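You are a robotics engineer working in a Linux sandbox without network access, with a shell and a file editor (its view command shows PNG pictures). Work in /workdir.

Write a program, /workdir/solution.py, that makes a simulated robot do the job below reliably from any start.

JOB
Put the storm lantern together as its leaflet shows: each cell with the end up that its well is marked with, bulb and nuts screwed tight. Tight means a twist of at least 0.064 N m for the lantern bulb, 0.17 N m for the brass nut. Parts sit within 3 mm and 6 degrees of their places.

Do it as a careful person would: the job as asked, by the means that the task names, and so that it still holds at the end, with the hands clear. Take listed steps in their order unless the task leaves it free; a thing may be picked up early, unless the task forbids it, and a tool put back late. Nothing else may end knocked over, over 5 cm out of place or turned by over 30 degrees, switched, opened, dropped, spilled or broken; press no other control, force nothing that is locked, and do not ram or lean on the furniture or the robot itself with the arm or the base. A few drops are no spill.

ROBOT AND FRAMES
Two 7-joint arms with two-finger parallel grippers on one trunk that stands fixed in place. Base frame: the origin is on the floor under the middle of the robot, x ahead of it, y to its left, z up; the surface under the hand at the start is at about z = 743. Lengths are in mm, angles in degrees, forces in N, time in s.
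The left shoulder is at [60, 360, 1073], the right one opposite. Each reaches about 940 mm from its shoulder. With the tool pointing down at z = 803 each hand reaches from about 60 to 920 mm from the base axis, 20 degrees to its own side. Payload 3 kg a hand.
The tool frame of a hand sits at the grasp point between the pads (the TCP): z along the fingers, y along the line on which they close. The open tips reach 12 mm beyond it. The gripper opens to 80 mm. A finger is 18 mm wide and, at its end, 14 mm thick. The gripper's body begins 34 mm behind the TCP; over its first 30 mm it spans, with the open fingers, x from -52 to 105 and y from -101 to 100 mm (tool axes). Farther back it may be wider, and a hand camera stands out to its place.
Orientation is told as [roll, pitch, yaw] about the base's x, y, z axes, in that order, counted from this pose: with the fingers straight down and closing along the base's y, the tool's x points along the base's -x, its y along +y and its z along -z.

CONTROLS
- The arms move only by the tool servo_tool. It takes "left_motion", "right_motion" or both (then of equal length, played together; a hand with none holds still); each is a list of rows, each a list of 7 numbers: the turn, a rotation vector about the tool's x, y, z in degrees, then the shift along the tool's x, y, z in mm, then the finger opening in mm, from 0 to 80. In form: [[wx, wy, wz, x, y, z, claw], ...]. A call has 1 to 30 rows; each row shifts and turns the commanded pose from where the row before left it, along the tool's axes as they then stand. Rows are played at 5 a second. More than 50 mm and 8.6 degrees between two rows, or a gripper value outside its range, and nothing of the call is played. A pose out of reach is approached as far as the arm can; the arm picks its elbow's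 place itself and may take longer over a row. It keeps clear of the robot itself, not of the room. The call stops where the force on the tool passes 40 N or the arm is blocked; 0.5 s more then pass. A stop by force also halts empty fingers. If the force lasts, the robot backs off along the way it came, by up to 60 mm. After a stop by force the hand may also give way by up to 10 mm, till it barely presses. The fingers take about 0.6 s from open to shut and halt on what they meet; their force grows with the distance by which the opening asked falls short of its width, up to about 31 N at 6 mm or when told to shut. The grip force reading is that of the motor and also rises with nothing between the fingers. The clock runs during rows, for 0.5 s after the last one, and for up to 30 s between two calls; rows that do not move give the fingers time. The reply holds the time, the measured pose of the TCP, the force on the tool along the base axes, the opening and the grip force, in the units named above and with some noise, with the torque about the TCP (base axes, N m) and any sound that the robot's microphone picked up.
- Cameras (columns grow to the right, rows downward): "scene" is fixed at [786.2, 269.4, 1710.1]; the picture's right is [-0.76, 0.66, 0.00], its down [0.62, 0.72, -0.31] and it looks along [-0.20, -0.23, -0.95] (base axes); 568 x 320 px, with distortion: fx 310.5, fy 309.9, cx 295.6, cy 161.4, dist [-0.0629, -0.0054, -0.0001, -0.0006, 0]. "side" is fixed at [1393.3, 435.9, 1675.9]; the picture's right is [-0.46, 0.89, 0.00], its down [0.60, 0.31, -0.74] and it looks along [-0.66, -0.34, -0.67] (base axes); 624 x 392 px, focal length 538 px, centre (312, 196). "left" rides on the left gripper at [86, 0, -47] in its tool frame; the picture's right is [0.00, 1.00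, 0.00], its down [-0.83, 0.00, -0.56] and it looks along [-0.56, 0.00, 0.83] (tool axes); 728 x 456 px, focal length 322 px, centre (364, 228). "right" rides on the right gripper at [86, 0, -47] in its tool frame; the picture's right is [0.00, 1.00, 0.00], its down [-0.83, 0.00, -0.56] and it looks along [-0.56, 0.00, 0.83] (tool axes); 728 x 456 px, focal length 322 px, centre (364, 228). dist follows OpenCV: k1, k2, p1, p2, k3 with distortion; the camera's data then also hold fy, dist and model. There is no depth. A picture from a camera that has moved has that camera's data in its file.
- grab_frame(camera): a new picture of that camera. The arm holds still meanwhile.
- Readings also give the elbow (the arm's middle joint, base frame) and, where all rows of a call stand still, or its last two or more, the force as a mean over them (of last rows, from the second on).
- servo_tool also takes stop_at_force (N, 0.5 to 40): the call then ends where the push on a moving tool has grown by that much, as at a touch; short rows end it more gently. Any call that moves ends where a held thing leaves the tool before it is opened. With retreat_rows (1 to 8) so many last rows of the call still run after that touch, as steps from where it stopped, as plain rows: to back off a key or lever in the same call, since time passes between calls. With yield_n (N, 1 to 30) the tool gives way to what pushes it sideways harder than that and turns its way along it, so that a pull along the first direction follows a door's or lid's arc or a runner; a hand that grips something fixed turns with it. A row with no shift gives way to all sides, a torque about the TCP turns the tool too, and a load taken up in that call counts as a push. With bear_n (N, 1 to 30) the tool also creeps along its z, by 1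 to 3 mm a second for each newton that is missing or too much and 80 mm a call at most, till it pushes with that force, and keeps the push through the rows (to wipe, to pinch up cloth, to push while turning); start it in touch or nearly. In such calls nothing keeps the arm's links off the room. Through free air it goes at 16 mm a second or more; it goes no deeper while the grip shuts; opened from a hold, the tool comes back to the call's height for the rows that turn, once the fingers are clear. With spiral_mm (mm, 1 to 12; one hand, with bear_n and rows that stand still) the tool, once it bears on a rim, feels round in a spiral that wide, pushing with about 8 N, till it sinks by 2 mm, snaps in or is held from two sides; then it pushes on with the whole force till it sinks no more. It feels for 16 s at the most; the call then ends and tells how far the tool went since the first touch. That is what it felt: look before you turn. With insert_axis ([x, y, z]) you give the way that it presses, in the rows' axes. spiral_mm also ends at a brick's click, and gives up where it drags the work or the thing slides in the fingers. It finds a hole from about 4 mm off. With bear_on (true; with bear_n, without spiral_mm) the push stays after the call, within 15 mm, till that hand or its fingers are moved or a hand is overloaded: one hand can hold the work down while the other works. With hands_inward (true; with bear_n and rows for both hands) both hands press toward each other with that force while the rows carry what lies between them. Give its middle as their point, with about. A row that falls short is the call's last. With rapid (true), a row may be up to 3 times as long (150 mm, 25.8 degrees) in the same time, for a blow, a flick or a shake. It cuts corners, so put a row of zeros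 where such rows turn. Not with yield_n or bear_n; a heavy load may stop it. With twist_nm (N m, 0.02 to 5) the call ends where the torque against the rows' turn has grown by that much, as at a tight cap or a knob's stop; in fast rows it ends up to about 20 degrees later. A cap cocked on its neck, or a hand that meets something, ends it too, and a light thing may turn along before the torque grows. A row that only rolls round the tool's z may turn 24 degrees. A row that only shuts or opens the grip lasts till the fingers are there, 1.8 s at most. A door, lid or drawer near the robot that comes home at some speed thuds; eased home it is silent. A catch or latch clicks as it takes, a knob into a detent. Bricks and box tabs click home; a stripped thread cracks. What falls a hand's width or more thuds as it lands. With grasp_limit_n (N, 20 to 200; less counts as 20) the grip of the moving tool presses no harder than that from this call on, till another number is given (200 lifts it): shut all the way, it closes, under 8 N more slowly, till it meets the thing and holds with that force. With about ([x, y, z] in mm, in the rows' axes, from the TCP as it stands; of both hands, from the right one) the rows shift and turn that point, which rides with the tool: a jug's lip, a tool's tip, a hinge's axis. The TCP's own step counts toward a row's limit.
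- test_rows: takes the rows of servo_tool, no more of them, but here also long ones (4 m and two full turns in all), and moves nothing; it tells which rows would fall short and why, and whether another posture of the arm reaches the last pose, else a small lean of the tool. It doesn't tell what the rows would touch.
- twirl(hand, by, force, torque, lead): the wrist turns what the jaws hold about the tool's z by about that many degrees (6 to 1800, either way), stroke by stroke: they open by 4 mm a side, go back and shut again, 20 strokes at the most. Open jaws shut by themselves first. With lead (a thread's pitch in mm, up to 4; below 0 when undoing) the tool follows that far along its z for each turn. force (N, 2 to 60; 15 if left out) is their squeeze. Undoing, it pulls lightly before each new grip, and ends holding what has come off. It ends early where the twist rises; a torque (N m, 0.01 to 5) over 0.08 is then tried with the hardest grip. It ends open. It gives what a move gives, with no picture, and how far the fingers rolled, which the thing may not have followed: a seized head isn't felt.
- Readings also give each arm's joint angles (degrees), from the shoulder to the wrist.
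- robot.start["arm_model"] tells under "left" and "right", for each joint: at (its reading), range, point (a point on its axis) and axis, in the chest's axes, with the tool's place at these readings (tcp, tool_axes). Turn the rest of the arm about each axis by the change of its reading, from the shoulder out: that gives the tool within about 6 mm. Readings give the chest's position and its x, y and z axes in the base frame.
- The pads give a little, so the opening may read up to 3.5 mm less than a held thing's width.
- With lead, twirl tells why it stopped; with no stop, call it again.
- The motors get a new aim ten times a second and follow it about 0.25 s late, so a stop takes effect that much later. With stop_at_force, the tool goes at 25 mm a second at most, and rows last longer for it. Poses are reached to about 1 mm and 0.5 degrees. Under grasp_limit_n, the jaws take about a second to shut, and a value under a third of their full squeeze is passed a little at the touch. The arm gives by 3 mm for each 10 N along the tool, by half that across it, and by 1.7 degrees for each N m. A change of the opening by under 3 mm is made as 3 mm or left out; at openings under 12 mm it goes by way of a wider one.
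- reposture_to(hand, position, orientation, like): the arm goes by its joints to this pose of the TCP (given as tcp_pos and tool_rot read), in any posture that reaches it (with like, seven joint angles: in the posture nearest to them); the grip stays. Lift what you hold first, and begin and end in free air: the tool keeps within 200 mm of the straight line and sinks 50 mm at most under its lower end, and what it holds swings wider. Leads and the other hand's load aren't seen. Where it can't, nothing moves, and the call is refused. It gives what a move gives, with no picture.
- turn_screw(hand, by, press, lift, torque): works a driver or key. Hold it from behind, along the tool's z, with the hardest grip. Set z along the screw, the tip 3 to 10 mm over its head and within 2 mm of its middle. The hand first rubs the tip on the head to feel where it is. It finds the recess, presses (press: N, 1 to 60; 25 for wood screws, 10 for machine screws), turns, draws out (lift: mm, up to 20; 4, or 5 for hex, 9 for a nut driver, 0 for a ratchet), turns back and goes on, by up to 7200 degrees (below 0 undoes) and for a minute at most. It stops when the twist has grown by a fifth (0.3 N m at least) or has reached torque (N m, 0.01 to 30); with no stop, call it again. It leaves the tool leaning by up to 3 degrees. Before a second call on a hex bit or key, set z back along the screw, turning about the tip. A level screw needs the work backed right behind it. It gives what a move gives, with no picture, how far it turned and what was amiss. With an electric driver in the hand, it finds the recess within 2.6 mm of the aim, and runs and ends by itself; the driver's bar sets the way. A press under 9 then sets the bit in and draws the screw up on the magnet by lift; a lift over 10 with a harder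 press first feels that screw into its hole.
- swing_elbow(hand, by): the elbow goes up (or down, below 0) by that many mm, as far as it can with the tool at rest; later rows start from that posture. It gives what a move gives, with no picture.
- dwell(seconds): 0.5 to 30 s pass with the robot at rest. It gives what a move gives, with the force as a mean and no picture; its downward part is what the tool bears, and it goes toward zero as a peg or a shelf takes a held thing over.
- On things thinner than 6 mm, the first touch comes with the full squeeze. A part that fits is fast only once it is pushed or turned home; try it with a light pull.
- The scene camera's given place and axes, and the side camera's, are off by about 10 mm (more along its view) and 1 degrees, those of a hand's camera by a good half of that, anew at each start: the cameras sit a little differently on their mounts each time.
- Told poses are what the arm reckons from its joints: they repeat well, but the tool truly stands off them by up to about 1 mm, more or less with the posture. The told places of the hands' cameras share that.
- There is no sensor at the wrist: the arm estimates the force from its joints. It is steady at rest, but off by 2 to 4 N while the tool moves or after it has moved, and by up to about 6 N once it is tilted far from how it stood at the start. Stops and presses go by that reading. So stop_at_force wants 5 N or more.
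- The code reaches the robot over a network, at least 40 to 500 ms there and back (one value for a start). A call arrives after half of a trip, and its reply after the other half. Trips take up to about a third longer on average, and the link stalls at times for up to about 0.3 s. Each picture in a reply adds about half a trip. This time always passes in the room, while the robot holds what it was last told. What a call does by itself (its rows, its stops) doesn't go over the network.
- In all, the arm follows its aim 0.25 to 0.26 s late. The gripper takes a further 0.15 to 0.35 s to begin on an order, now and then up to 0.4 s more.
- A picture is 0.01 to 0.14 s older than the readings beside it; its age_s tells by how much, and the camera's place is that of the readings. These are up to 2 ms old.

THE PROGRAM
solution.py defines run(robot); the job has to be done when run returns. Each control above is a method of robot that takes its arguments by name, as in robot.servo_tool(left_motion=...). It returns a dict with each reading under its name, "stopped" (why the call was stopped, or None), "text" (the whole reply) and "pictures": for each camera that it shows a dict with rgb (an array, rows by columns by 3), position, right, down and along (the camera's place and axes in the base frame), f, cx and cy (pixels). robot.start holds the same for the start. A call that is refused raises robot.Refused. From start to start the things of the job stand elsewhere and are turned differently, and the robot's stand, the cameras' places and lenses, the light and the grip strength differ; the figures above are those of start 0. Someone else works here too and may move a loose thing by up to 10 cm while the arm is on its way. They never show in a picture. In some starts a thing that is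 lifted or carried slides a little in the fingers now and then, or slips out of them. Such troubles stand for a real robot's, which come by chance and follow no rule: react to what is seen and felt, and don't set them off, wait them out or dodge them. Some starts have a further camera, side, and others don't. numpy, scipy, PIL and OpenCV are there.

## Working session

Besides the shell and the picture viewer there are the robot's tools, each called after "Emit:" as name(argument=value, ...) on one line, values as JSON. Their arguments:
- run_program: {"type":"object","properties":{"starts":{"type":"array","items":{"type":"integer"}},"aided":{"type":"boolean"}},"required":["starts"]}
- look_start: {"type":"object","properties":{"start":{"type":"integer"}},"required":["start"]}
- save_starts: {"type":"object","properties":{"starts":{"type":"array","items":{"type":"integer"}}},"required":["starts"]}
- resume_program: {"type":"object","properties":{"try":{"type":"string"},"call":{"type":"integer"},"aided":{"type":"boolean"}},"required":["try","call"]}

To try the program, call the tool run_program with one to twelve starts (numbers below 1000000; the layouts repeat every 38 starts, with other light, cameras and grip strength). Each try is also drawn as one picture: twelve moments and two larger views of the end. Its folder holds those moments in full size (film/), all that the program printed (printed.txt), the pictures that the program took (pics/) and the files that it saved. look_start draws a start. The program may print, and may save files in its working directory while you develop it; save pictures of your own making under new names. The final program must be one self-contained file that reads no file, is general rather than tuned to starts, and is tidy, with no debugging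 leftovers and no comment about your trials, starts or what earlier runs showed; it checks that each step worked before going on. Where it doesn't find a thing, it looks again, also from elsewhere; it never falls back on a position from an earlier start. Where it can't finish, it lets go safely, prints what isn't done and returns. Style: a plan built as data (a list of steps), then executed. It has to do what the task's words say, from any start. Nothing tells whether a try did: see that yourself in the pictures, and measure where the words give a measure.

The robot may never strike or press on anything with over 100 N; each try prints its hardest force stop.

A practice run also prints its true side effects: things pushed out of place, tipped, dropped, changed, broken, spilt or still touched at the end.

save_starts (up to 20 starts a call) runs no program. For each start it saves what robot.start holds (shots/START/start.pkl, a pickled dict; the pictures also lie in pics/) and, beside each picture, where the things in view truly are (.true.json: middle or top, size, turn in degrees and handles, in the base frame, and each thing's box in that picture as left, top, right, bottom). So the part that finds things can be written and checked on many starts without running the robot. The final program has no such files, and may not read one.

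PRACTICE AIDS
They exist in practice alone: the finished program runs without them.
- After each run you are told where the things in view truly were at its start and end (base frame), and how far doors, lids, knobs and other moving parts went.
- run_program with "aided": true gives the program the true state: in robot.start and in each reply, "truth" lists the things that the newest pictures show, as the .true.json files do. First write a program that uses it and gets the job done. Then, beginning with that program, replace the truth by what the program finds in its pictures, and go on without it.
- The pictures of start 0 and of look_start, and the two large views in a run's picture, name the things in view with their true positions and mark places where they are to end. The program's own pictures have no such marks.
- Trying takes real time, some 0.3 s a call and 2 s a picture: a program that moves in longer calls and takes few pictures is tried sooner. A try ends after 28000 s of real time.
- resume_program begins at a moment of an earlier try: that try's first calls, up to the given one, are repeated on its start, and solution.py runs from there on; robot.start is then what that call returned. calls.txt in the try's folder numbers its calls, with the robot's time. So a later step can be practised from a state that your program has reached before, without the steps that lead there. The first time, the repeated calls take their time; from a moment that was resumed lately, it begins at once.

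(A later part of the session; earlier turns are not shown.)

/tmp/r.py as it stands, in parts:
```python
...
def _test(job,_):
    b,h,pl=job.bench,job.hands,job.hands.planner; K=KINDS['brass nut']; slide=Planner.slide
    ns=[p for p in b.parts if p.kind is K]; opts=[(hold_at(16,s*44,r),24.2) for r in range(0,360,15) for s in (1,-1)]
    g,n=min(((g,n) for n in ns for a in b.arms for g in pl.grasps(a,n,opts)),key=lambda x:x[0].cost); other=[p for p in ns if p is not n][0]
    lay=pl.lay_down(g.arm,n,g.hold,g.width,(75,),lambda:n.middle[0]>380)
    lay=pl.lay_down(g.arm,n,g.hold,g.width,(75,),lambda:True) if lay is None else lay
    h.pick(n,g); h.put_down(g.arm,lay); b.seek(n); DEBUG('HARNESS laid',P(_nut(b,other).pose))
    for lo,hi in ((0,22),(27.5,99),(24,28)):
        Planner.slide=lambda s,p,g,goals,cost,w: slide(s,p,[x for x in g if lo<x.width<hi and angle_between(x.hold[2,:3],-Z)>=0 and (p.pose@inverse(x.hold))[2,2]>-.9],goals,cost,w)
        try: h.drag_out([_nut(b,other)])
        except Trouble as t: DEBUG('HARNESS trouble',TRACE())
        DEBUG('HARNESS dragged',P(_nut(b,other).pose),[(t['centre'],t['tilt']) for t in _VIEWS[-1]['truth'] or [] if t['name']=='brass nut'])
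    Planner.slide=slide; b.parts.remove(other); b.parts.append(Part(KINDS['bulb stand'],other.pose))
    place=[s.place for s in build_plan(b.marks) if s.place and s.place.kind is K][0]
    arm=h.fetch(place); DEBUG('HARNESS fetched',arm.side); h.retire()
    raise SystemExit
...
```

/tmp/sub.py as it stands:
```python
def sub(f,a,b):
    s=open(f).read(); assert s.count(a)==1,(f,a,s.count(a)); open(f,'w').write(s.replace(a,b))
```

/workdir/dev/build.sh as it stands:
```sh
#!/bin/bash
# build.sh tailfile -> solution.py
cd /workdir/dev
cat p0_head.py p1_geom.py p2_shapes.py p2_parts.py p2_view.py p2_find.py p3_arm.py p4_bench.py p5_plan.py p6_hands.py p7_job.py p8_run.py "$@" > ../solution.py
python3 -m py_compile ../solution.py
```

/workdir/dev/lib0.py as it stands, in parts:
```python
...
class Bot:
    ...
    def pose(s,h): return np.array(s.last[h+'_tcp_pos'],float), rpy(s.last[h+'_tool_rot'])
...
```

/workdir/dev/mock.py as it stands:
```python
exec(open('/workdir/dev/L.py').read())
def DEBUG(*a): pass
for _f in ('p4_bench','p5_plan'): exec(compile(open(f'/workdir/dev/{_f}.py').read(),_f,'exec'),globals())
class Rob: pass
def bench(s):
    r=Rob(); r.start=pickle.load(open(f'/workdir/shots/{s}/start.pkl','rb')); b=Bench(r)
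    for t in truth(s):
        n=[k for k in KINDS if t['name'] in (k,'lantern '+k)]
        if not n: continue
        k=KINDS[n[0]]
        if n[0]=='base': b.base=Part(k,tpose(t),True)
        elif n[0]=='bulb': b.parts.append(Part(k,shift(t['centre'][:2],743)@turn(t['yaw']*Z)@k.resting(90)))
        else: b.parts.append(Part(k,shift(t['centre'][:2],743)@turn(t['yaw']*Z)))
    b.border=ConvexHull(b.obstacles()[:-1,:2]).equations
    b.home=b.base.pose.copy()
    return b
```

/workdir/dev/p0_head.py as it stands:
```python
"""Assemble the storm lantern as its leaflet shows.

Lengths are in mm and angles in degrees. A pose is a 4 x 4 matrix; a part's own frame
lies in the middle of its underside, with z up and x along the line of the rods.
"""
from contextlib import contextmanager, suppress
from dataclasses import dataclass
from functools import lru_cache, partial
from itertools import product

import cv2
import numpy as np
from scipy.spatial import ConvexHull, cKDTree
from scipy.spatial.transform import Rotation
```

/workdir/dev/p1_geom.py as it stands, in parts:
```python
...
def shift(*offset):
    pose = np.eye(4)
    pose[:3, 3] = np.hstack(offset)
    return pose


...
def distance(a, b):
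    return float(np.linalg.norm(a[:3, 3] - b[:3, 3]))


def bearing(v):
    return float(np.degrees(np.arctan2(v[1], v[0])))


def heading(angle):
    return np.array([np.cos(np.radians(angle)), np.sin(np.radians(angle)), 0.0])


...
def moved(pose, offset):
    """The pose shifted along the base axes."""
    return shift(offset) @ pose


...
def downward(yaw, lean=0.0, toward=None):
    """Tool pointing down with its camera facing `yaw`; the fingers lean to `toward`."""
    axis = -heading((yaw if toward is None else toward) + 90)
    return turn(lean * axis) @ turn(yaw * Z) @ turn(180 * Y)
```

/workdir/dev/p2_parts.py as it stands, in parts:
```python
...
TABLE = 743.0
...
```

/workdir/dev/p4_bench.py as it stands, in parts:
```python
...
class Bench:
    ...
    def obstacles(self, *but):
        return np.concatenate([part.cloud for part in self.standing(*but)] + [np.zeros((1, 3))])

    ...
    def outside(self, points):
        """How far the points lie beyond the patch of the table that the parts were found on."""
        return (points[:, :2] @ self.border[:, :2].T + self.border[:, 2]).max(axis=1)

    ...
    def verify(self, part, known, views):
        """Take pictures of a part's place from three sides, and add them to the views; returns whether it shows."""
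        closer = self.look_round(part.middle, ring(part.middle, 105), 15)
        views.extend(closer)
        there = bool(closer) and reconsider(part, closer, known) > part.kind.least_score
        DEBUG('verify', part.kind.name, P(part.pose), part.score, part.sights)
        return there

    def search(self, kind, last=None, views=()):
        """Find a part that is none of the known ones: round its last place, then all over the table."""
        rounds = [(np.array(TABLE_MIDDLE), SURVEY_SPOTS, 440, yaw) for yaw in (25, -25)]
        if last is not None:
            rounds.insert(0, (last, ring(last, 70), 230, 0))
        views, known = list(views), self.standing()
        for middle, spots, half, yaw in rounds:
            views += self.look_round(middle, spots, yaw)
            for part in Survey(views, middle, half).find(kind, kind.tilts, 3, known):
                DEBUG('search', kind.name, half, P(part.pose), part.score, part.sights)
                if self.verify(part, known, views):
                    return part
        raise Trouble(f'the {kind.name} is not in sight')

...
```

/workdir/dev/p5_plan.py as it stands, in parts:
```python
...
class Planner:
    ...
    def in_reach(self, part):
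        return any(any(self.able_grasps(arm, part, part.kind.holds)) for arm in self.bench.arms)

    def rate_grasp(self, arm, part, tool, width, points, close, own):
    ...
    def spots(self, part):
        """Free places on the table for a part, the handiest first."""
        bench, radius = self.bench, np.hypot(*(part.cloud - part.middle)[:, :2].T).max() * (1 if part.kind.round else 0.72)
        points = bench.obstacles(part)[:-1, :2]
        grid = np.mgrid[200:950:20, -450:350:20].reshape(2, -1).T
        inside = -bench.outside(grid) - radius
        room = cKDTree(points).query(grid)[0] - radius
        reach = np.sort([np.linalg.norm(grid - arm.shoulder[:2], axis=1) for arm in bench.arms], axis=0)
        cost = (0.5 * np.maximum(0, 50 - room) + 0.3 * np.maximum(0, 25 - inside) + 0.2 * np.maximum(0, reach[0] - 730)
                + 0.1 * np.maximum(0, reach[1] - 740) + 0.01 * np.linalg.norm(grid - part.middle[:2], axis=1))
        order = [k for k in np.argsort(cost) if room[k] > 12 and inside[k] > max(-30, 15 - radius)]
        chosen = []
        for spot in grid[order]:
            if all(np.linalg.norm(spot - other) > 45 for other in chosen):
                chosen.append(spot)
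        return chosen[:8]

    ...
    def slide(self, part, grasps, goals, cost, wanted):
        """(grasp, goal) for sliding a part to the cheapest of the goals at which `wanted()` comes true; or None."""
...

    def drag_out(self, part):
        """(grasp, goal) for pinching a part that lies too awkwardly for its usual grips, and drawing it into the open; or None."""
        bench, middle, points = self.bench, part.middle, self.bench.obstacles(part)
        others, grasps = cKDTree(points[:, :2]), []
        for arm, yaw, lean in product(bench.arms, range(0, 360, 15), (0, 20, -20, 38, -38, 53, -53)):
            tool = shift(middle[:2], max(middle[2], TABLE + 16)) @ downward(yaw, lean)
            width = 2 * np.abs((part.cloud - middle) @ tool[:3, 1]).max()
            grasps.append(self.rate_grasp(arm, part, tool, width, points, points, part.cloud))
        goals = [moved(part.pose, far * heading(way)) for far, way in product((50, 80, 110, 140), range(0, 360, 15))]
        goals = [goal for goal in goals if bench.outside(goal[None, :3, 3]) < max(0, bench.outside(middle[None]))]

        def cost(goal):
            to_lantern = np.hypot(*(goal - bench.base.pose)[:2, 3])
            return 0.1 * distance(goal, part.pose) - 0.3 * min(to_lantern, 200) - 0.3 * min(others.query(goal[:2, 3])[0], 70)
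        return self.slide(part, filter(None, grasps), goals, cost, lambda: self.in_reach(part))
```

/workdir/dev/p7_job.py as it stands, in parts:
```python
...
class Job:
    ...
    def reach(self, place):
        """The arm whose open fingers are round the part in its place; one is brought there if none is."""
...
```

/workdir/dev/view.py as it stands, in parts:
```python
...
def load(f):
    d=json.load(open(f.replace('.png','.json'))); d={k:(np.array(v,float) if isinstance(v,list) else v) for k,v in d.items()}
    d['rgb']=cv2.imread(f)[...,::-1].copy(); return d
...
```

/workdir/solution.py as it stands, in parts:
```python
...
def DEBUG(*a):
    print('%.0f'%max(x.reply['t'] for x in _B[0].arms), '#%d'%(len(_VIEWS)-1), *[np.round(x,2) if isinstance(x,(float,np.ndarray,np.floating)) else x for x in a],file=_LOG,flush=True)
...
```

```bash
cd /workdir/runs; d=$(ls -d *_start79 | tail -1); echo $d; grep -v "went\|lantern \|survey" $d/log.txt | cut -c1-220
```

```text
053_start79
82 #22 verify brass nut [294.6 161.7 743.5|t0.0 y0.0] 0.84 3
82 #22 STEP bring everything within reach k0 call 52
91 #23 pick look brass nut [295.0 161.6 743.6|t0.0 y-0.0] 0.86
101 #24 pick look brass nut [295.0 161.3 743.2|t0.0 y-0.0] 0.77
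106 #24 closed brass nut 23.7 39.8 [ 3.4 -1.4 -0.5]
109 #25 regard brass nut [ 0.21  0.17 -0.15] [-0.04 -1.03 -0.1 ] 0.63
124 #26 regard brass nut [ 0.34 -0.06  0.21] [ 0.06 -0.4   0.14] 0.63
139 #29 search brass nut 230 [500.1 124.6 756.8|t88.6 y114.2] 0.83 3
176 #32 verify brass nut [500.3 124.8 756.4|t88.4 y114.9] 0.81 3
176 #32 HARNESS laid [500.3 124.8 756.4|t88.4 y114.9]
176 #32 drag brass nut [500.3 124.8 756.4|t88.4 y114.9] [495.8 131.4 759.5|t142.0 y45.0] [513.2 173.1 756.4|t88.4 y114.9] 20.91 13.41
187 #33 pick look brass nut [499.7 124.7 756.1|t86.8 y118.3] 0.85
197 #34 pick look brass nut [500.2 124.7 756.4|t87.0 y118.0] 0.75
204 #34 dragged 15.8 None
214 #37 search brass nut 230 [514.7 175.7 754.2|t89.1 y-150.0] 0.76 3
250 #40 verify brass nut [514.7 176.2 753.9|t90.5 y-125.7] 0.74 3
250 #40 HARNESS dragged [514.7 176.2 753.9|t90.5 y-125.7] [([414.0, -17.0, 751.0], 0), ([509.0, 181.0, 752.0], 93)]
250 #40 HARNESS trouble no hand can get at the brass nut @ drag_out:1699 < _test:2309
250 #40 HARNESS dragged [514.7 176.2 753.9|t90.5 y-125.7] [([414.0, -17.0, 751.0], 0), ([509.0, 181.0, 752.0], 93)]
250 #40 drag brass nut [514.7 176.2 753.9|t90.5 y-125.7] [509.0 181.4 759.5|t142.0 y105.0] [464.7 176.2 753.9|t90.5 y-125.7] 27.47 10.37
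264 #41 pick look brass nut [514.7 175.1 754.0|t91.6 y-109.5] 0.69
273 #42 reconsidered [514.7 175.1 754.0|t91.6 y-109.5] [514.9 175.3 754.1|t92.6 y-96.6] 0.68
273 #42 pick look brass nut [514.9 175.3 754.1|t92.6 y-96.6] 0.68
282 #42 dragged 25.2 None
282 #42 CALL 123 servo_tool None ['heard: thud']
283 #42 CALL 124 servo_tool None ['heard: thud']
292 #45 search brass nut 230 [605.8 289.6 749.2|t53.4 y-0.1] 0.46 1
306 #48 verify brass nut [607.0 292.3 751.1|t68.3 y-0.6] 0.23 3
332 #56 search brass nut 440 [234.0 -267.2 752.9|t74.4 y-179.0] 0.62 1
345 #59 verify brass nut [234.4 -267.8 752.8|t74.8 y-178.9] 0.44 3
365 #67 search brass nut 440 [233.0 -381.0 753.1|t74.8 y-174.2] 0.5 3
388 #70 verify brass nut [232.7 -380.2 753.2|t74.5 y-174.3] 0.55 3
388 #70 HARNESS dragged [232.7 -380.2 753.2|t74.5 y-174.3] [([414.0, -17.0, 751.0], 0), ([-120.0, 570.0, 13.0], 90)]
388 #70 route brass nut right [232.7 -380.2 753.2|t74.5 y-174.3] 86.68 24.2 True False
394 #71 pick look brass nut [234.5 -378.8 753.1|t73.8 y-174.6] 0.5
396 #71 TROUBLE the right arm stopped in row 5 (right hand): the force on the tool changed by as much as was asked; the commanded pose now lies on the row's line, as far along as the tool got @ move:880 < creep:890 < clo
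```

```bash
cat > /tmp/v.py <<'E'
import sys,pickle,cv2,numpy as np
V=pickle.load(open(f'/workdir/runs/{sys.argv[1]}/views.pkl','rb'))
ims=[cv2.imdecode(V[int(k)]['jpg'],1)[:,:,::-1] for k in sys.argv[2:]]
if len(ims)%2: ims.append(ims[0]*0)
cv2.imwrite('/tmp/m.png',np.vstack([np.hstack(ims[i:i+2]) for i in range(0,len(ims),2)]))
E
python3 /tmp/v.py 053_start79 34 42 68 71
```

```text
(no output)
```

View /tmp/m.png

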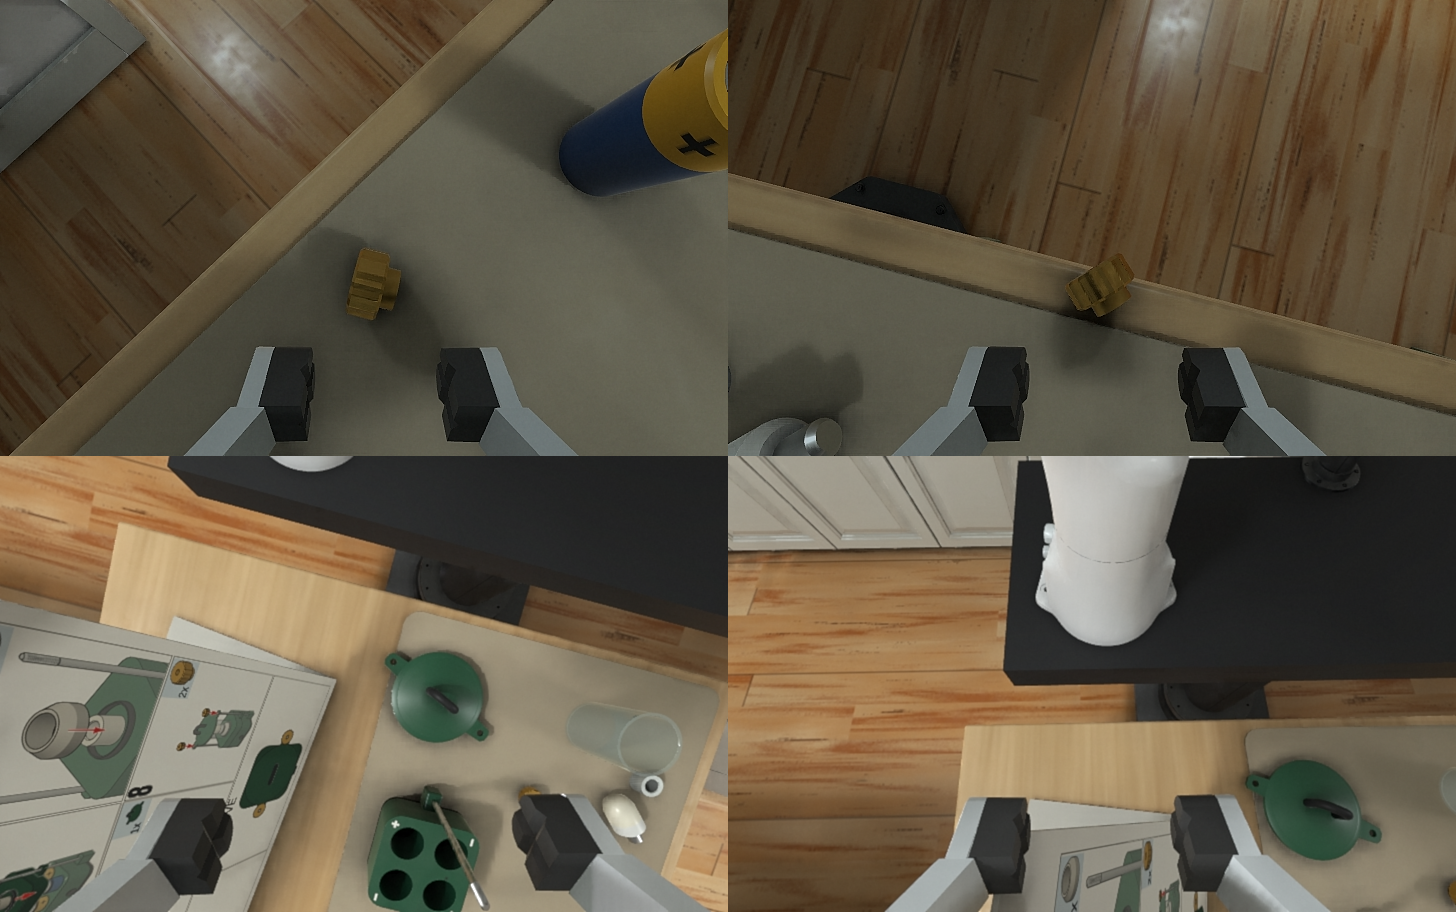

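```bash
cd /workdir/dev; sed -n 1,107p p2_find.py
```

```text
# ---------------------------------------------------------------- finding things

class Survey:
    """Pictures laid onto level planes over a square of the table."""
    GRID = 2.0

    def __init__(self, views, middle, half):
        self.views, self.corner = views, np.array(middle[:2], float) - half
        self.size = int(2 * half / self.GRID) + 1
        self.levels = {}

    def lines_at(self, height):
        """How strongly, and at which doubled angle, the pictures show a line at each grid point."""
        if height not in self.levels:
            total, count = np.zeros((2, self.size, self.size), np.float32), 0
            ys, xs = np.mgrid[:self.size, :self.size].astype(np.float32) * self.GRID
            for view in self.views:
                plane = inverse(view.camera) @ shift(self.corner, height)
                local = plane[:3][:, [0, 1, 3]] * (self.GRID, self.GRID, 1)
                lens = np.array([[view.focal, 0, view.centre[0]], [0, view.focal, view.centre[1]], [0, 0, 1]])
                flat, free = (cv2.warpPerspective(image, lens @ local, xs.shape, flags=cv2.INTER_LINEAR | cv2.WARP_INVERSE_MAP)
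                              for image in (view.image, view.free))
                eye = (view.camera[:3, 3] - np.r_[self.corner, height]).astype(np.float32)
                steepness = eye[2] ** 2 / ((xs - eye[0]) ** 2 + (ys - eye[1]) ** 2 + eye[2] ** 2)
                ahead = plane[2, 0] * xs + plane[2, 1] * ys + plane[2, 3] > 0
                weight = cv2.erode(free, np.ones((3, 3))) * ahead * np.clip(steepness * 2 - 0.6, 0, 1).astype(np.float32)
                dx, dy = (cv2.Sobel(flat, -1, *order, scale=1 / 8) for order in ((1, 0), (0, 1)))
                xx, yy, xy = (np.einsum('ijk,ijk->ij', a, b) for a, b in ((dx, dx), (dy, dy), (dx, dy)))
                total += np.array([xx - yy, 2 * xy]) * (weight / (xx + yy + 6))
                count = count + weight
            self.levels[height] = total / (count + 0.25)
        return self.levels[height]

    def candidates(self, shape, rest, yaws, number):
        """The likeliest poses of a shape that lies on the table as `rest` says."""
        points, tangents = shape.edges(apply(inverse(rest), (3, 2, 3000)))
        points, tangents = apply(rest, points), tangents @ rest[:3, :3].T
        low = (np.abs(tangents[:, 2]) < 0.5) & (points[:, 2] < points[:, 2].min() + 110)
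        points, tangents = points[low], tangents[low]
        heights = (points[:, 2] / 4).round() * 4
        half = int(np.hypot(points[:, 0], points[:, 1]).max() / self.GRID) + 2
        scores = []
        for yaw in yaws:
            columns, rows = (apply(turn(yaw * Z), points)[:, :2] / self.GRID + half).round().astype(int).T
            angles = 2 * (np.arctan2(tangents[:, 1], tangents[:, 0]) + np.radians(yaw + 90))
            score = 0
            for height in np.unique(heights):
                here = heights == height
                for lines, part in zip(self.lines_at(TABLE + height), (np.cos(angles), np.sin(angles))):
                    kernel = np.zeros((2 * half + 1,) * 2, np.float32)
                    np.add.at(kernel, (rows[here], columns[here]), part[here] / len(points))
                    score = score + cv2.filter2D(lines, -1, kernel, borderType=cv2.BORDER_CONSTANT)
            scores.append(score)
        scores = np.array(scores)
        best = scores.max(axis=0)
        rows, columns = np.nonzero((best == cv2.dilate(best, np.ones((9, 9)))) & (best > 0.08))
        order = np.argsort(-best[rows, columns])[:number]
        return [shift(self.corner + self.GRID * np.array([columns[k], rows[k]]), TABLE)
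                @ turn(yaws[scores[:, rows[k], columns[k]].argmax()] * Z) @ rest for k in order]

    def find(self, kind, tilts, number, known):
        """Parts of a kind that rest at one of the tilts and are none of the known ones, the surest first."""
        found = []
        for tilt in tilts:
            yaws = np.arange(0, 180, 6) if not kind.round else np.arange(0, 360, 12) if tilt % 180 else [0]
            for pose in self.candidates(kind.shape, kind.resting(tilt), yaws, number + 4 + len(known)):
                part = Part(kind, pose)
                if any(part.overlaps(other) for other in known):
                    continue
                if rate(part, self.views, known) > 0.75 * kind.least_score and len(tilts) > 1:
                    reconsider(part, self.views, known)
                if part.score > kind.least_score:
                    usual = abs(angle_between(part.pose[:3, 2], Z) - kind.tilts[0]) < 20
                    found.append((part.score * (1 if part.sights > 1 else 0.75) * (1 if usual else 0.85), part))
        parts = []
        for _, part in sorted(found, key=lambda pair: -pair[0]):
            if not any(part.overlaps(other) for other in [*known, *parts]):
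                parts.append(part)
        return parts[:number]


def best_views(views, part, others):
    """The nearest pictures of the part, all from the same camera."""
    probes = part.cloud[::max(1, len(part.cloud) // 40)]

    def worth(view):
        ray = view.camera[:3, 3] - part.middle
        return view.shows(probes, others).mean() ** 2 * ray[2] / (ray @ ray)
    ranked = sorted(((worth(view), view) for view in views), key=lambda pair: -pair[0])
    top, first = ranked[0]
    return [view for value, view in ranked if view.arm is first.arm and value >= top / 2][:3]


def rate(part, views, known, reach=6):
    """Fit a part that rests on the table to the pictures; returns how sure it is that it is there."""
    others = [other.thing for other in known if np.linalg.norm(other.middle - part.middle) < 250]
    views = best_views(views, part, others)
    tilt = 0.2 if abs(part.pose[2, 2]) > 0.999 else 6
    motion, score = fit([part.thing], views, shift(part.middle), (tilt, tilt, 6, 4, 4, 1), others, reach)
    part.pose = spun_like(motion @ part.pose, part.pose) if part.kind.round else motion @ part.pose
    part.score = score * min(1.0, 0.3 + 1.4 * colour_share(part, views, others))
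    part.sights = len(views)
    return part.score
```

```bash
cd /workdir/dev; cat > /tmp/ed7.py <<'E'
exec(open('/tmp/sub.py').read())
f='p5_plan.py'
s=open(f).read(); a=s.index('    def drag_out(')
s=s[:a]+'''    def drag_out(self, part):
        """(grasp, goal) for pinching a part that lies too awkwardly for its usual grips, and drawing it into the open; or None."""
        bench, middle, points = self.bench, part.middle, self.bench.obstacles(part)
        others, grasps = cKDTree(points[:, :2]), []
        for arm, yaw, lean in product(bench.arms, range(0, 360, 15), (0, 20, -20, 38, -38, 53, -53)):
            tool = shift(middle[:2], max(middle[2], TABLE + 16)) @ downward(bearing(part.pose[:3, 2]) + yaw, lean)
            width = 2 * np.abs((part.cloud - middle) @ tool[:3, 1]).max()
            grasp = self.rate_grasp(arm, part, tool, width, points, points, part.cloud)
            grasps += [replace(grasp, cost=grasp.cost + 2 * width)] if grasp else []
        steps = [far * heading(way) for far, way in product((50, 80, 110, 140, 180), range(0, 360, 15))]
        steps = [step for step in steps if bench.outside((middle + step)[None]) < max(-30, bench.outside(middle[None]))]

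        def cost(goal):
            to_lantern, room = np.hypot(*(goal - bench.base.pose)[:2, 3]), others.query(goal[:2, 3])[0]
            to_rim = -bench.outside(goal[None, :3, 3])[0]
            return 0.1 * distance(goal, part.pose) - 0.3 * (min(to_lantern, 180) + min(room, 60)) - 0.6 * min(to_rim, 80)
        return self.slide(part, grasps, [moved(part.pose, step) for step in steps], cost, lambda: self.in_reach(part))
'''
open(f,'w').write(s)
sub(f,'''        cost = (0.5 * np.maximum(0, 50 - room) + 0.3 * np.maximum(0, 25 - inside) + 0.2 * np.maximum(0, reach[0] - 730)
''','''        cost = (0.5 * np.maximum(0, 50 - room) + np.interp(inside, (-30, 25, 70), (20, 3, 0)) + 0.2 * np.maximum(0, reach[0] - 730)
''')
sub('p0_head.py','import dataclass\n','import dataclass, replace\n')
sub('p4_bench.py','''                if self.verify(part, known, views):
                    return part
''','''                doubt = 0 if self.home is None else np.interp(self.outside(part.middle[None])[0], (40, 120), (0, 0.2))
                if self.verify(part, known, views) and part.score > kind.least_score + doubt:
                    return part
''')
E
python3 /tmp/ed7.py; python3 /tmp/t161.py;  sed -i 's/for lo,hi in ((0,22),(27.5,99),(24,28)):/for lo,hi in ((0,99),(27,99),(22,27)):/' /tmp/r.py; ./build.sh dbg.py /tmp/r.py
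```

```text
90 100 False ('left', 16, 65, '[636.0 -224.0 759.0|t160.0 y-170.0]', '[684.0 -58.1 755.1|t90.0 y100.0]') 6s
    then ('left', False, '[702.6 -5.5 747.9|t40.0 y-120.0]')
90 80 True None 0s
90 60 True None 0s
90 45 True None 0s
90 20 True None 0s
75 100 False ('right', 23, 73, '[636.0 -224.0 759.0|t160.0 y-155.0]', '[683.9 -57.8 753.0|t75.0 y100.0]') 6s
    then ('left', False, '[700.0 -10.0 743.0|t0.0 y-90.0]')
75 80 False ('right', 21, 72, '[636.0 -224.0 759.0|t160.0 y170.0]', '[681.2 -57.8 753.0|t75.0 y80.0]') 6s
    then ('left', False, '[700.0 -10.0 743.0|t0.0 y-90.0]')
75 60 True None 0s
75 45 True None 0s
75 20 True None 0s
```

Emit:
run_program(starts=[79,80], aided=true)

```text
start 79: the program ran to its end; ended at 498 s after 214 calls; force stops 0; side effects: none; picture: runs/054_start79/film.png
truly, at the start (base frame, mm): lantern base middle [501.0, -126.0, 829.0], turned -180.0 degrees; lantern cell middle [784.0, 84.0, 774.0], turned 7.0 degrees; lantern cell middle [693.0, 158.0, 774.0], turned 93.0 degrees; lantern cell middle [784.0, 0.0, 774.0], turned -164.0 degrees; lantern cell middle [598.0, 105.0, 774.0], turned 138.0 degrees; battery lid middle [755.0, -151.0, 765.0], turned 102.0 degrees; reflector cone middle [662.0, 21.0, 751.0], turned -79.0 degrees; lantern globe middle [319.0, 31.0, 781.0], turned -12.0 degrees; lantern hood middle [330.0, -150.0, 770.0], turned 65.0 degrees; lantern bulb middle [408.0, 88.0, 758.0], turned -135.0 degrees; brass nut middle [414.0, -17.0, 751.0], turned 113.0 degrees; brass nut middle [295.0, 161.0, 751.0], turned 96.0 degrees; storm lantern leaflet middle [536.0, -383.0, 873.0], turned 173.0 degrees; spinner crank middle [700.0, -564.0, 1028.0], turned to 0.0 degrees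 (shut 0.0, open 360.0); lid middle [880.0, -570.0, 1093.0], turned 80.0 degrees
truly, at the end (base frame, mm): lantern base middle [501.0, -126.0, 829.0], turned -180.0 degrees; lantern cell middle [784.0, 84.0, 774.0], turned 7.0 degrees; lantern cell middle [693.0, 158.0, 774.0], turned 93.0 degrees; lantern cell middle [784.0, 0.0, 774.0], turned -164.0 degrees; lantern cell middle [598.0, 105.0, 774.0], turned 138.0 degrees; battery lid middle [755.0, -151.0, 765.0], turned 102.0 degrees; reflector cone middle [662.0, 21.0, 751.0], turned -79.0 degrees; lantern globe middle [319.0, 31.0, 781.0], turned -12.0 degrees; lantern hood middle [330.0, -150.0, 770.0], turned 65.0 degrees; lantern bulb middle [408.0, 88.0, 758.0], turned -135.0 degrees; brass nut middle [414.0, -17.0, 751.0], turned 113.0 degrees; brass nut middle [520.0, 69.0, 751.0], turned -108.0 degrees; spinner crank middle [700.0, -564.0, 1028.0], turned to 0.0 degrees (shut 0.0, open 360.0); storm lantern leaflet middle [536.0, -383.0, 873.0], turned 173.0 degrees
truly, parts that move: spinner crank turns from 0 (shut) to 360 (open) degrees: 0 at the start, 0 to 0 on the way, 0 at the end
real 595 cpu 168

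start 80: the program ran to its end; ended at 456 s after 193 calls; force stops 0; side effects: none; picture: runs/054_start80/film.png
truly, at the start (base frame, mm): lantern base middle [621.0, -124.0, 829.0], turned -113.0 degrees; lantern cell middle [830.0, 62.0, 774.0], turned -92.0 degrees; lantern cell middle [779.0, 115.0, 774.0], turned 93.0 degrees; lantern cell middle [896.0, 62.0, 774.0], turned 171.0 degrees; lantern cell middle [613.0, 34.0, 774.0], turned -25.0 degrees; battery lid middle [793.0, -84.0, 765.0], turned 70.0 degrees; reflector cone middle [697.0, 162.0, 751.0], turned -86.0 degrees; lantern globe middle [388.0, 149.0, 781.0], turned 38.0 degrees; lantern hood middle [450.0, 9.0, 770.0], turned -109.0 degrees; lantern bulb middle [520.0, 148.0, 758.0], turned 63.0 degrees; brass nut middle [694.0, 102.0, 751.0], turned -63.0 degrees; brass nut middle [715.0, 29.0, 751.0], turned 7.0 degrees; storm lantern leaflet middle [731.0, -392.0, 873.0], turned 175.0 degrees; spinner crank middle [800.0, -564.0, 1028.0], turned to 0.0 degrees (shut 0.0, open 360.0)
truly, at the end (base frame, mm): lantern base middle [621.0, -124.0, 829.0], turned -113.0 degrees; lantern cell middle [830.0, 62.0, 774.0], turned -92.0 degrees; lantern cell middle [779.0, 115.0, 774.0], turned 93.0 degrees; lantern cell middle [896.0, 62.0, 774.0], turned 171.0 degrees; lantern cell middle [613.0, 34.0, 774.0], turned -25.0 degrees; battery lid middle [793.0, -84.0, 765.0], turned 70.0 degrees; reflector cone middle [697.0, 162.0, 751.0], turned -86.0 degrees; lantern globe middle [388.0, 149.0, 781.0], turned 38.0 degrees; lantern hood middle [450.0, 9.0, 770.0], turned -109.0 degrees; lantern bulb middle [520.0, 148.0, 758.0], turned 63.0 degrees; brass nut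 middle [598.0, 132.0, 754.0], turned -161.0 degrees; brass nut middle [715.0, 29.0, 751.0], turned 7.0 degrees
truly, parts that move: spinner crank turns from 0 (shut) to 360 (open) degrees: 0 at the start, 0 to 0 on the way, 0 at the end
Trouble as I bring everything within reach: the right arm stopped in row 10 (right hand): the force on the tool changed by as much as was asked; the commanded pose now lies on the row's line, as far along as the tool got.
Traceback (most recent call last):
  File "solution.py", line 2296, in run
    try: _run(_Counted(robot))
         ~~~~^^^^^^^^^^^^^^^^^
  File "solution.py", line 2231, in run
    step.done = attempt(robot, step.title, partial(step.action, job, step.place), partial(job.recover, step.place))
                ~~~~~~~^^^^^^^^^^^^^^^^^^^^^^^^^^^^^^^^^^^^^^^^^^^^^^^^^^^^^^^^^^^^^^^^^^^^^^^^^^^^^^^^^^^^^^^^^^^^
  File "solution.py", line 2216, in attempt
    action()
    ~~~~~~^^
  File "solution.py", line 2306, in _test
    g,n=min(((g,n) for n in ns for a in b.arms for g in pl.grasps(a,n,opts)),key=lambda x:x[0].cost); other=[p for p in ns if p is not n][0]
                                                                                                            ~~~~~~~~~~~~~~~~~~~~~~~~~~~~~^^^
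IndexError: list index out of range

real 549 cpu 182
```

```bash
cd /workdir/runs; for s in 79 80; do d=$(ls -d *_start$s | tail -1); echo $d; grep -v "went\|lantern \|survey\|pick look\|regard" $d/log.txt | cut -c1-200; done
```

```text
054_start79
84 #22 verify brass nut [294.7 162.0 743.4|t0.0 y0.0] 0.84 3
84 #22 STEP bring everything within reach k0 call 52
106 #24 closed brass nut 23.7 40.0 [ 2.5  0.9 -1.7]
143 #29 search brass nut 230 [476.5 47.7 755.8|t89.7 y147.4] 0.8 3
173 #32 verify brass nut [476.1 47.6 756.5|t91.0 y161.7] 0.78 3
173 #32 HARNESS laid [476.1 47.6 756.5|t91.0 y161.7]
173 #32 drag brass nut [476.1 47.6 756.5|t91.0 y161.7] [479.6 54.6 759.5|t142.0 y16.0] [524.4 60.6 756.5|t91.0 y161.7] 27.22 68.64
203 #34 dragged 23.9 None
214 #37 search brass nut 230 [525.0 60.0 754.5|t90.1 y-179.5] 0.79 3
243 #40 verify brass nut [525.0 60.0 756.3|t92.2 y-123.5] 0.8 3
243 #40 HARNESS dragged [525.0 60.0 756.3|t92.2 y-123.5] [([414.0, -17.0, 751.0], 0), ([529.0, 67.0, 756.0], 90)]
243 #40 drag brass nut [525.0 60.0 756.3|t92.2 y-123.5] [528.5 66.9 759.5|t142.0 y31.2] [489.6 95.4 756.3|t92.2 y-123.5] 27.32 62.45
273 #42 dragged 25.2 None
284 #45 search brass nut 230 [486.7 96.7 755.6|t90.3 y-179.8] 0.8 3
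321 #48 verify brass nut [486.8 96.7 756.3|t90.9 y-146.7] 0.8 3
321 #48 HARNESS dragged [486.8 96.7 756.3|t90.9 y-146.7] [([414.0, -17.0, 751.0], 0), ([490.0, 104.0, 756.0], 90)]
321 #48 drag brass nut [486.8 96.7 756.3|t90.9 y-146.7] [490.1 103.7 759.5|t142.0 y49.3] [522.2 61.3 756.3|t90.9 y-146.7] 25.71 65.38
349 #50 dragged 25.2 None
360 #53 search brass nut 230 [531.0 57.1 755.6|t90.7 y4.0] 0.78 3
392 #56 verify brass nut [531.1 57.0 756.4|t93.5 y43.3] 0.73 3
392 #56 HARNESS dragged [531.1 57.0 756.4|t93.5 y43.3] [([414.0, -17.0, 751.0], 0), ([535.0, 64.0, 756.0], 90)]
392 #56 route brass nut left [531.1 57.0 756.4|t93.5 y43.3] 6.08 24.2 False True
416 #58 closed brass nut 23.3 39.8 [-0.2  0.7  0.1]
417 #59 rival 0.54 0.62
436 #59 short left [ 0.51  0.37 -0.69] [0.03 0.16 0.09] [ 30.7  28.3  -1.2 130.5 134.   33.4  20.8] [ 29.29  28.35   0.   130.51 134.12  33.28  20.04] 0]]
436 #60 rival 0.52 0.56
444 #60 route brass nut left [517.4 74.5 747.9|t40.0 y121.5] 29.51 24.2 False False
449 #61 reconsidered [517.4 74.5 747.9|t40.0 y121.5] [515.2 76.7 743.0|t0.0 y121.2] 0.82
452 #61 route brass nut left [515.2 76.7 743.0|t0.0 y121.2] 11.58 24.2 False False
468 #63 closed brass nut 23.5 40.1 [-0.3  1.6  0. ]
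470 #64 HARNESS fetched left
054_start80
60 #19 STEP bring everything within reach k0 call 46
94 #21 closed brass nut 24.1 36.4 [-2.   1.8  3.4]
129 #26 search brass nut 230 [596.5 106.1 755.5|t90.7 y-117.0] 0.85 3
165 #29 verify brass nut [596.3 106.4 756.1|t90.0 y-54.1] 0.82 3
165 #29 HARNESS laid [596.3 106.4 756.1|t90.0 y-54.1]
165 #29 drag brass nut [596.3 106.4 756.1|t90.0 y-54.1] [600.5 113.7 759.5|t142.0 y-134.5] [644.6 93.4 756.1|t90.0 y-54.1] 25.7 59.76
193 #31 dragged 25.4 None
202 #34 search brass nut 230 [636.6 98.5 755.3|t89.8 y-0.4] 0.82 3
232 #37 verify brass nut [636.7 98.7 755.6|t90.9 y-100.5] 0.83 3
232 #37 HARNESS dragged [636.7 98.7 755.6|t90.9 y-100.5] [([641.0, 105.0, 756.0], 90), ([715.0, 29.0, 751.0], 0)]
232 #37 drag brass nut [636.7 98.7 755.6|t90.9 y-100.5] [640.9 105.9 759.5|t142.0 y-77.5] [586.7 98.7 755.6|t90.9 y-100.5] 27.16 62.97
260 #39 dragged 23.9 None
270 #42 search brass nut 230 [583.7 98.6 755.5|t89.6 y-52.2] 0.76 3
305 #45 verify brass nut [583.5 99.3 755.5|t90.3 y-21.7] 0.76 3
305 #45 HARNESS dragged [583.5 99.3 755.5|t90.3 y-21.7] [([589.0, 105.0, 756.0], 90), ([715.0, 29.0, 751.0], 0)]
305 #45 drag brass nut [583.5 99.3 755.5|t90.3 y-21.7] [588.3 106.2 759.5|t142.0 y-124.6] [633.5 99.3 755.5|t90.3 y-21.7] 24.15 56.56
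334 #47 dragged 23.8 None
344 #50 search brass nut 230 [636.8 98.5 755.2|t89.4 y101.9] 0.81 3
381 #53 verify brass nut [636.5 98.3 755.7|t90.8 y-164.3] 0.77 3
381 #53 HARNESS dragged [636.5 98.3 755.7|t90.8 y-164.3] [([641.0, 105.0, 756.0], 90), ([715.0, 29.0, 751.0], 0)]
381 #53 route brass nut left [636.5 98.3 755.7|t90.8 y-164.3] 6.75 24.2 False True
405 #55 closed brass nut 23.7 36.5 [-1.5  0.8  4.7]
407 #56 rival 0.55 0.59
431 #57 route brass nut right [602.6 134.5 747.9|t40.0 y-119.1] 19.45 24.2 False False
452 #59 TROUBLE the right arm stopped in row 10 (right hand): the force on the tool changed by as much as was asked; the commanded pose now lies on the row's line, as far along as the tool got @ move:
```

```bash
cd /workdir/runs; tail -14 054_start80/log.txt | cut -c1-420; python3 /tmp/v.py 054_start80 57 58 59 56; python3 - <<'E'
import pickle,numpy as np
V=pickle.load(open('/workdir/runs/054_start80/views.pkl','rb'))
for k in range(55,len(V)): print(k,V[k]['tool'][:3,3].round(1),V[k]['tool'][:3,2].round(2),[(t['centre'],t['tilt']) for t in V[k]['truth'] if t['name']=='brass nut'])
E
```

```text
393 #53 went left [22, 23, 2, 106, 0, 51, -103] [643.6 108.3 949.1|t179.1 y54.3] 0.27
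393 #54 pick look brass nut [636.2 98.5 755.4|t89.1 y90.7] 0.84
402 #55 pick look brass nut [636.3 98.6 755.7|t88.2 y74.6] 0.77
405 #55 closed brass nut 23.7 36.5 [-1.5  0.8  4.7]
407 #56 rival 0.55 0.59
407 #56 regard brass nut [-0.2  -0.08  0.46] [ 0.01 -0.94  0.44] 0.55
414 #56 went left [12, 26, -2, 106, 49, 78, 46] [599.7 129.2 953.4|t129.0 y-119.0] 0.74
423 #57 regard brass nut [-0.16  0.06  0.22] [-0.01  1.83  0.44] 0.59
431 #57 route brass nut right [602.6 134.5 747.9|t40.0 y-119.1] 19.45 24.2 False False
435 #57 went left [-7, -44, 0, 134, 0, 90, -7] [370.0 400.3 1229.8|t180.0 y-179.8] 0.36
439 #57 went right [43, 19, 2, 119, 74, 10, 79] [561.5 64.3 957.2|t140.1 y79.3] 0.81
439 #58 pick look brass nut [601.7 136.0 748.1|t40.5 y-119.1] 0.91
449 #59 pick look brass nut [601.3 135.5 748.5|t40.2 y-119.2] 0.75
452 #59 TROUBLE the right arm stopped in row 10 (right hand): the force on the tool changed by as much as was asked; the commanded pose now lies on the row's line, as far along as the tool got @ move:880 < creep:890 < close_in:1670 < pick:1675 < fetch:1796 < _test:2317 < attempt:2216
55 [642.2 107.  796.2] [ 0.01  0.01 -1.  ] [([641.0, 105.0, 756.0], 90), ([715.0, 29.0, 751.0], 0)]
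56 [657.3  81.5 802.2] [ 0.02  0.02 -1.  ] [([656.0, 79.0, 800.0], 90), ([715.0, 29.0, 751.0], 0)]
57 [600.  128.8 786.8] [-0.39 -0.67 -0.63] [([600.0, 129.0, 784.0], 41), ([715.0, 29.0, 751.0], 0)]
58 [561.5  64.3 957.2] [ 0.32  0.56 -0.77] [([598.0, 132.0, 754.0], 42), ([715.0, 29.0, 751.0], 0)]
59 [576.9 104.4 794.8] [ 0.41  0.5  -0.76] [([598.0, 132.0, 754.0], 42), ([715.0, 29.0, 751.0], 0)]
```

View /tmp/m.png

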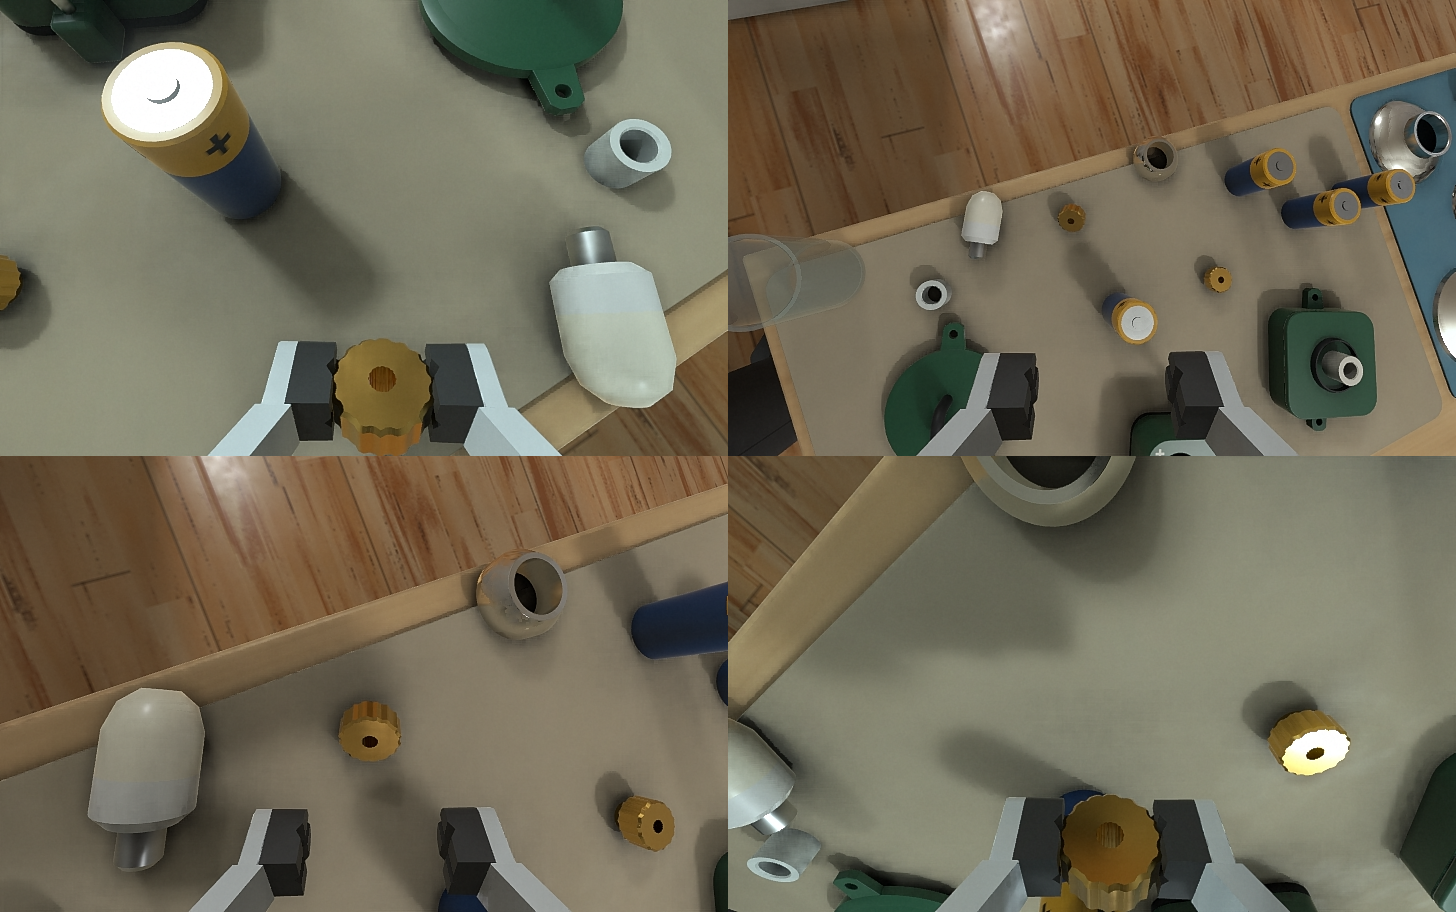

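```bash
cd /workdir/dev; python3 final.py; (python3 -u dry.py $(seq 1 2 37) > /tmp/dA.txt 2>&1 & python3 -u dry.py $(seq 0 2 36) > /tmp/dB.txt 2>&1; wait); cat /tmp/dA.txt /tmp/dB.txt | grep -c "put together"; cat /tmp/dA.txt /tmp/dB.txt | grep "Troub\|UNREACH\|Error\|Not done" | cut -c1-200
```

```text
undefined []
2211 lines; longest 135
38
```

```bash
cd /workdir/dev; grep -c "DEBUG\|HARNESS" ../solution.py; cp ../solution.py final_v3.py; md5sum ../solution.py; df -h /workdir | tail -1
```

```text
0
ba7d68809e797fd985c9a392f9a16cd6  ../solution.py
/dev/vda        252G  4.3G   77G   6% /
```

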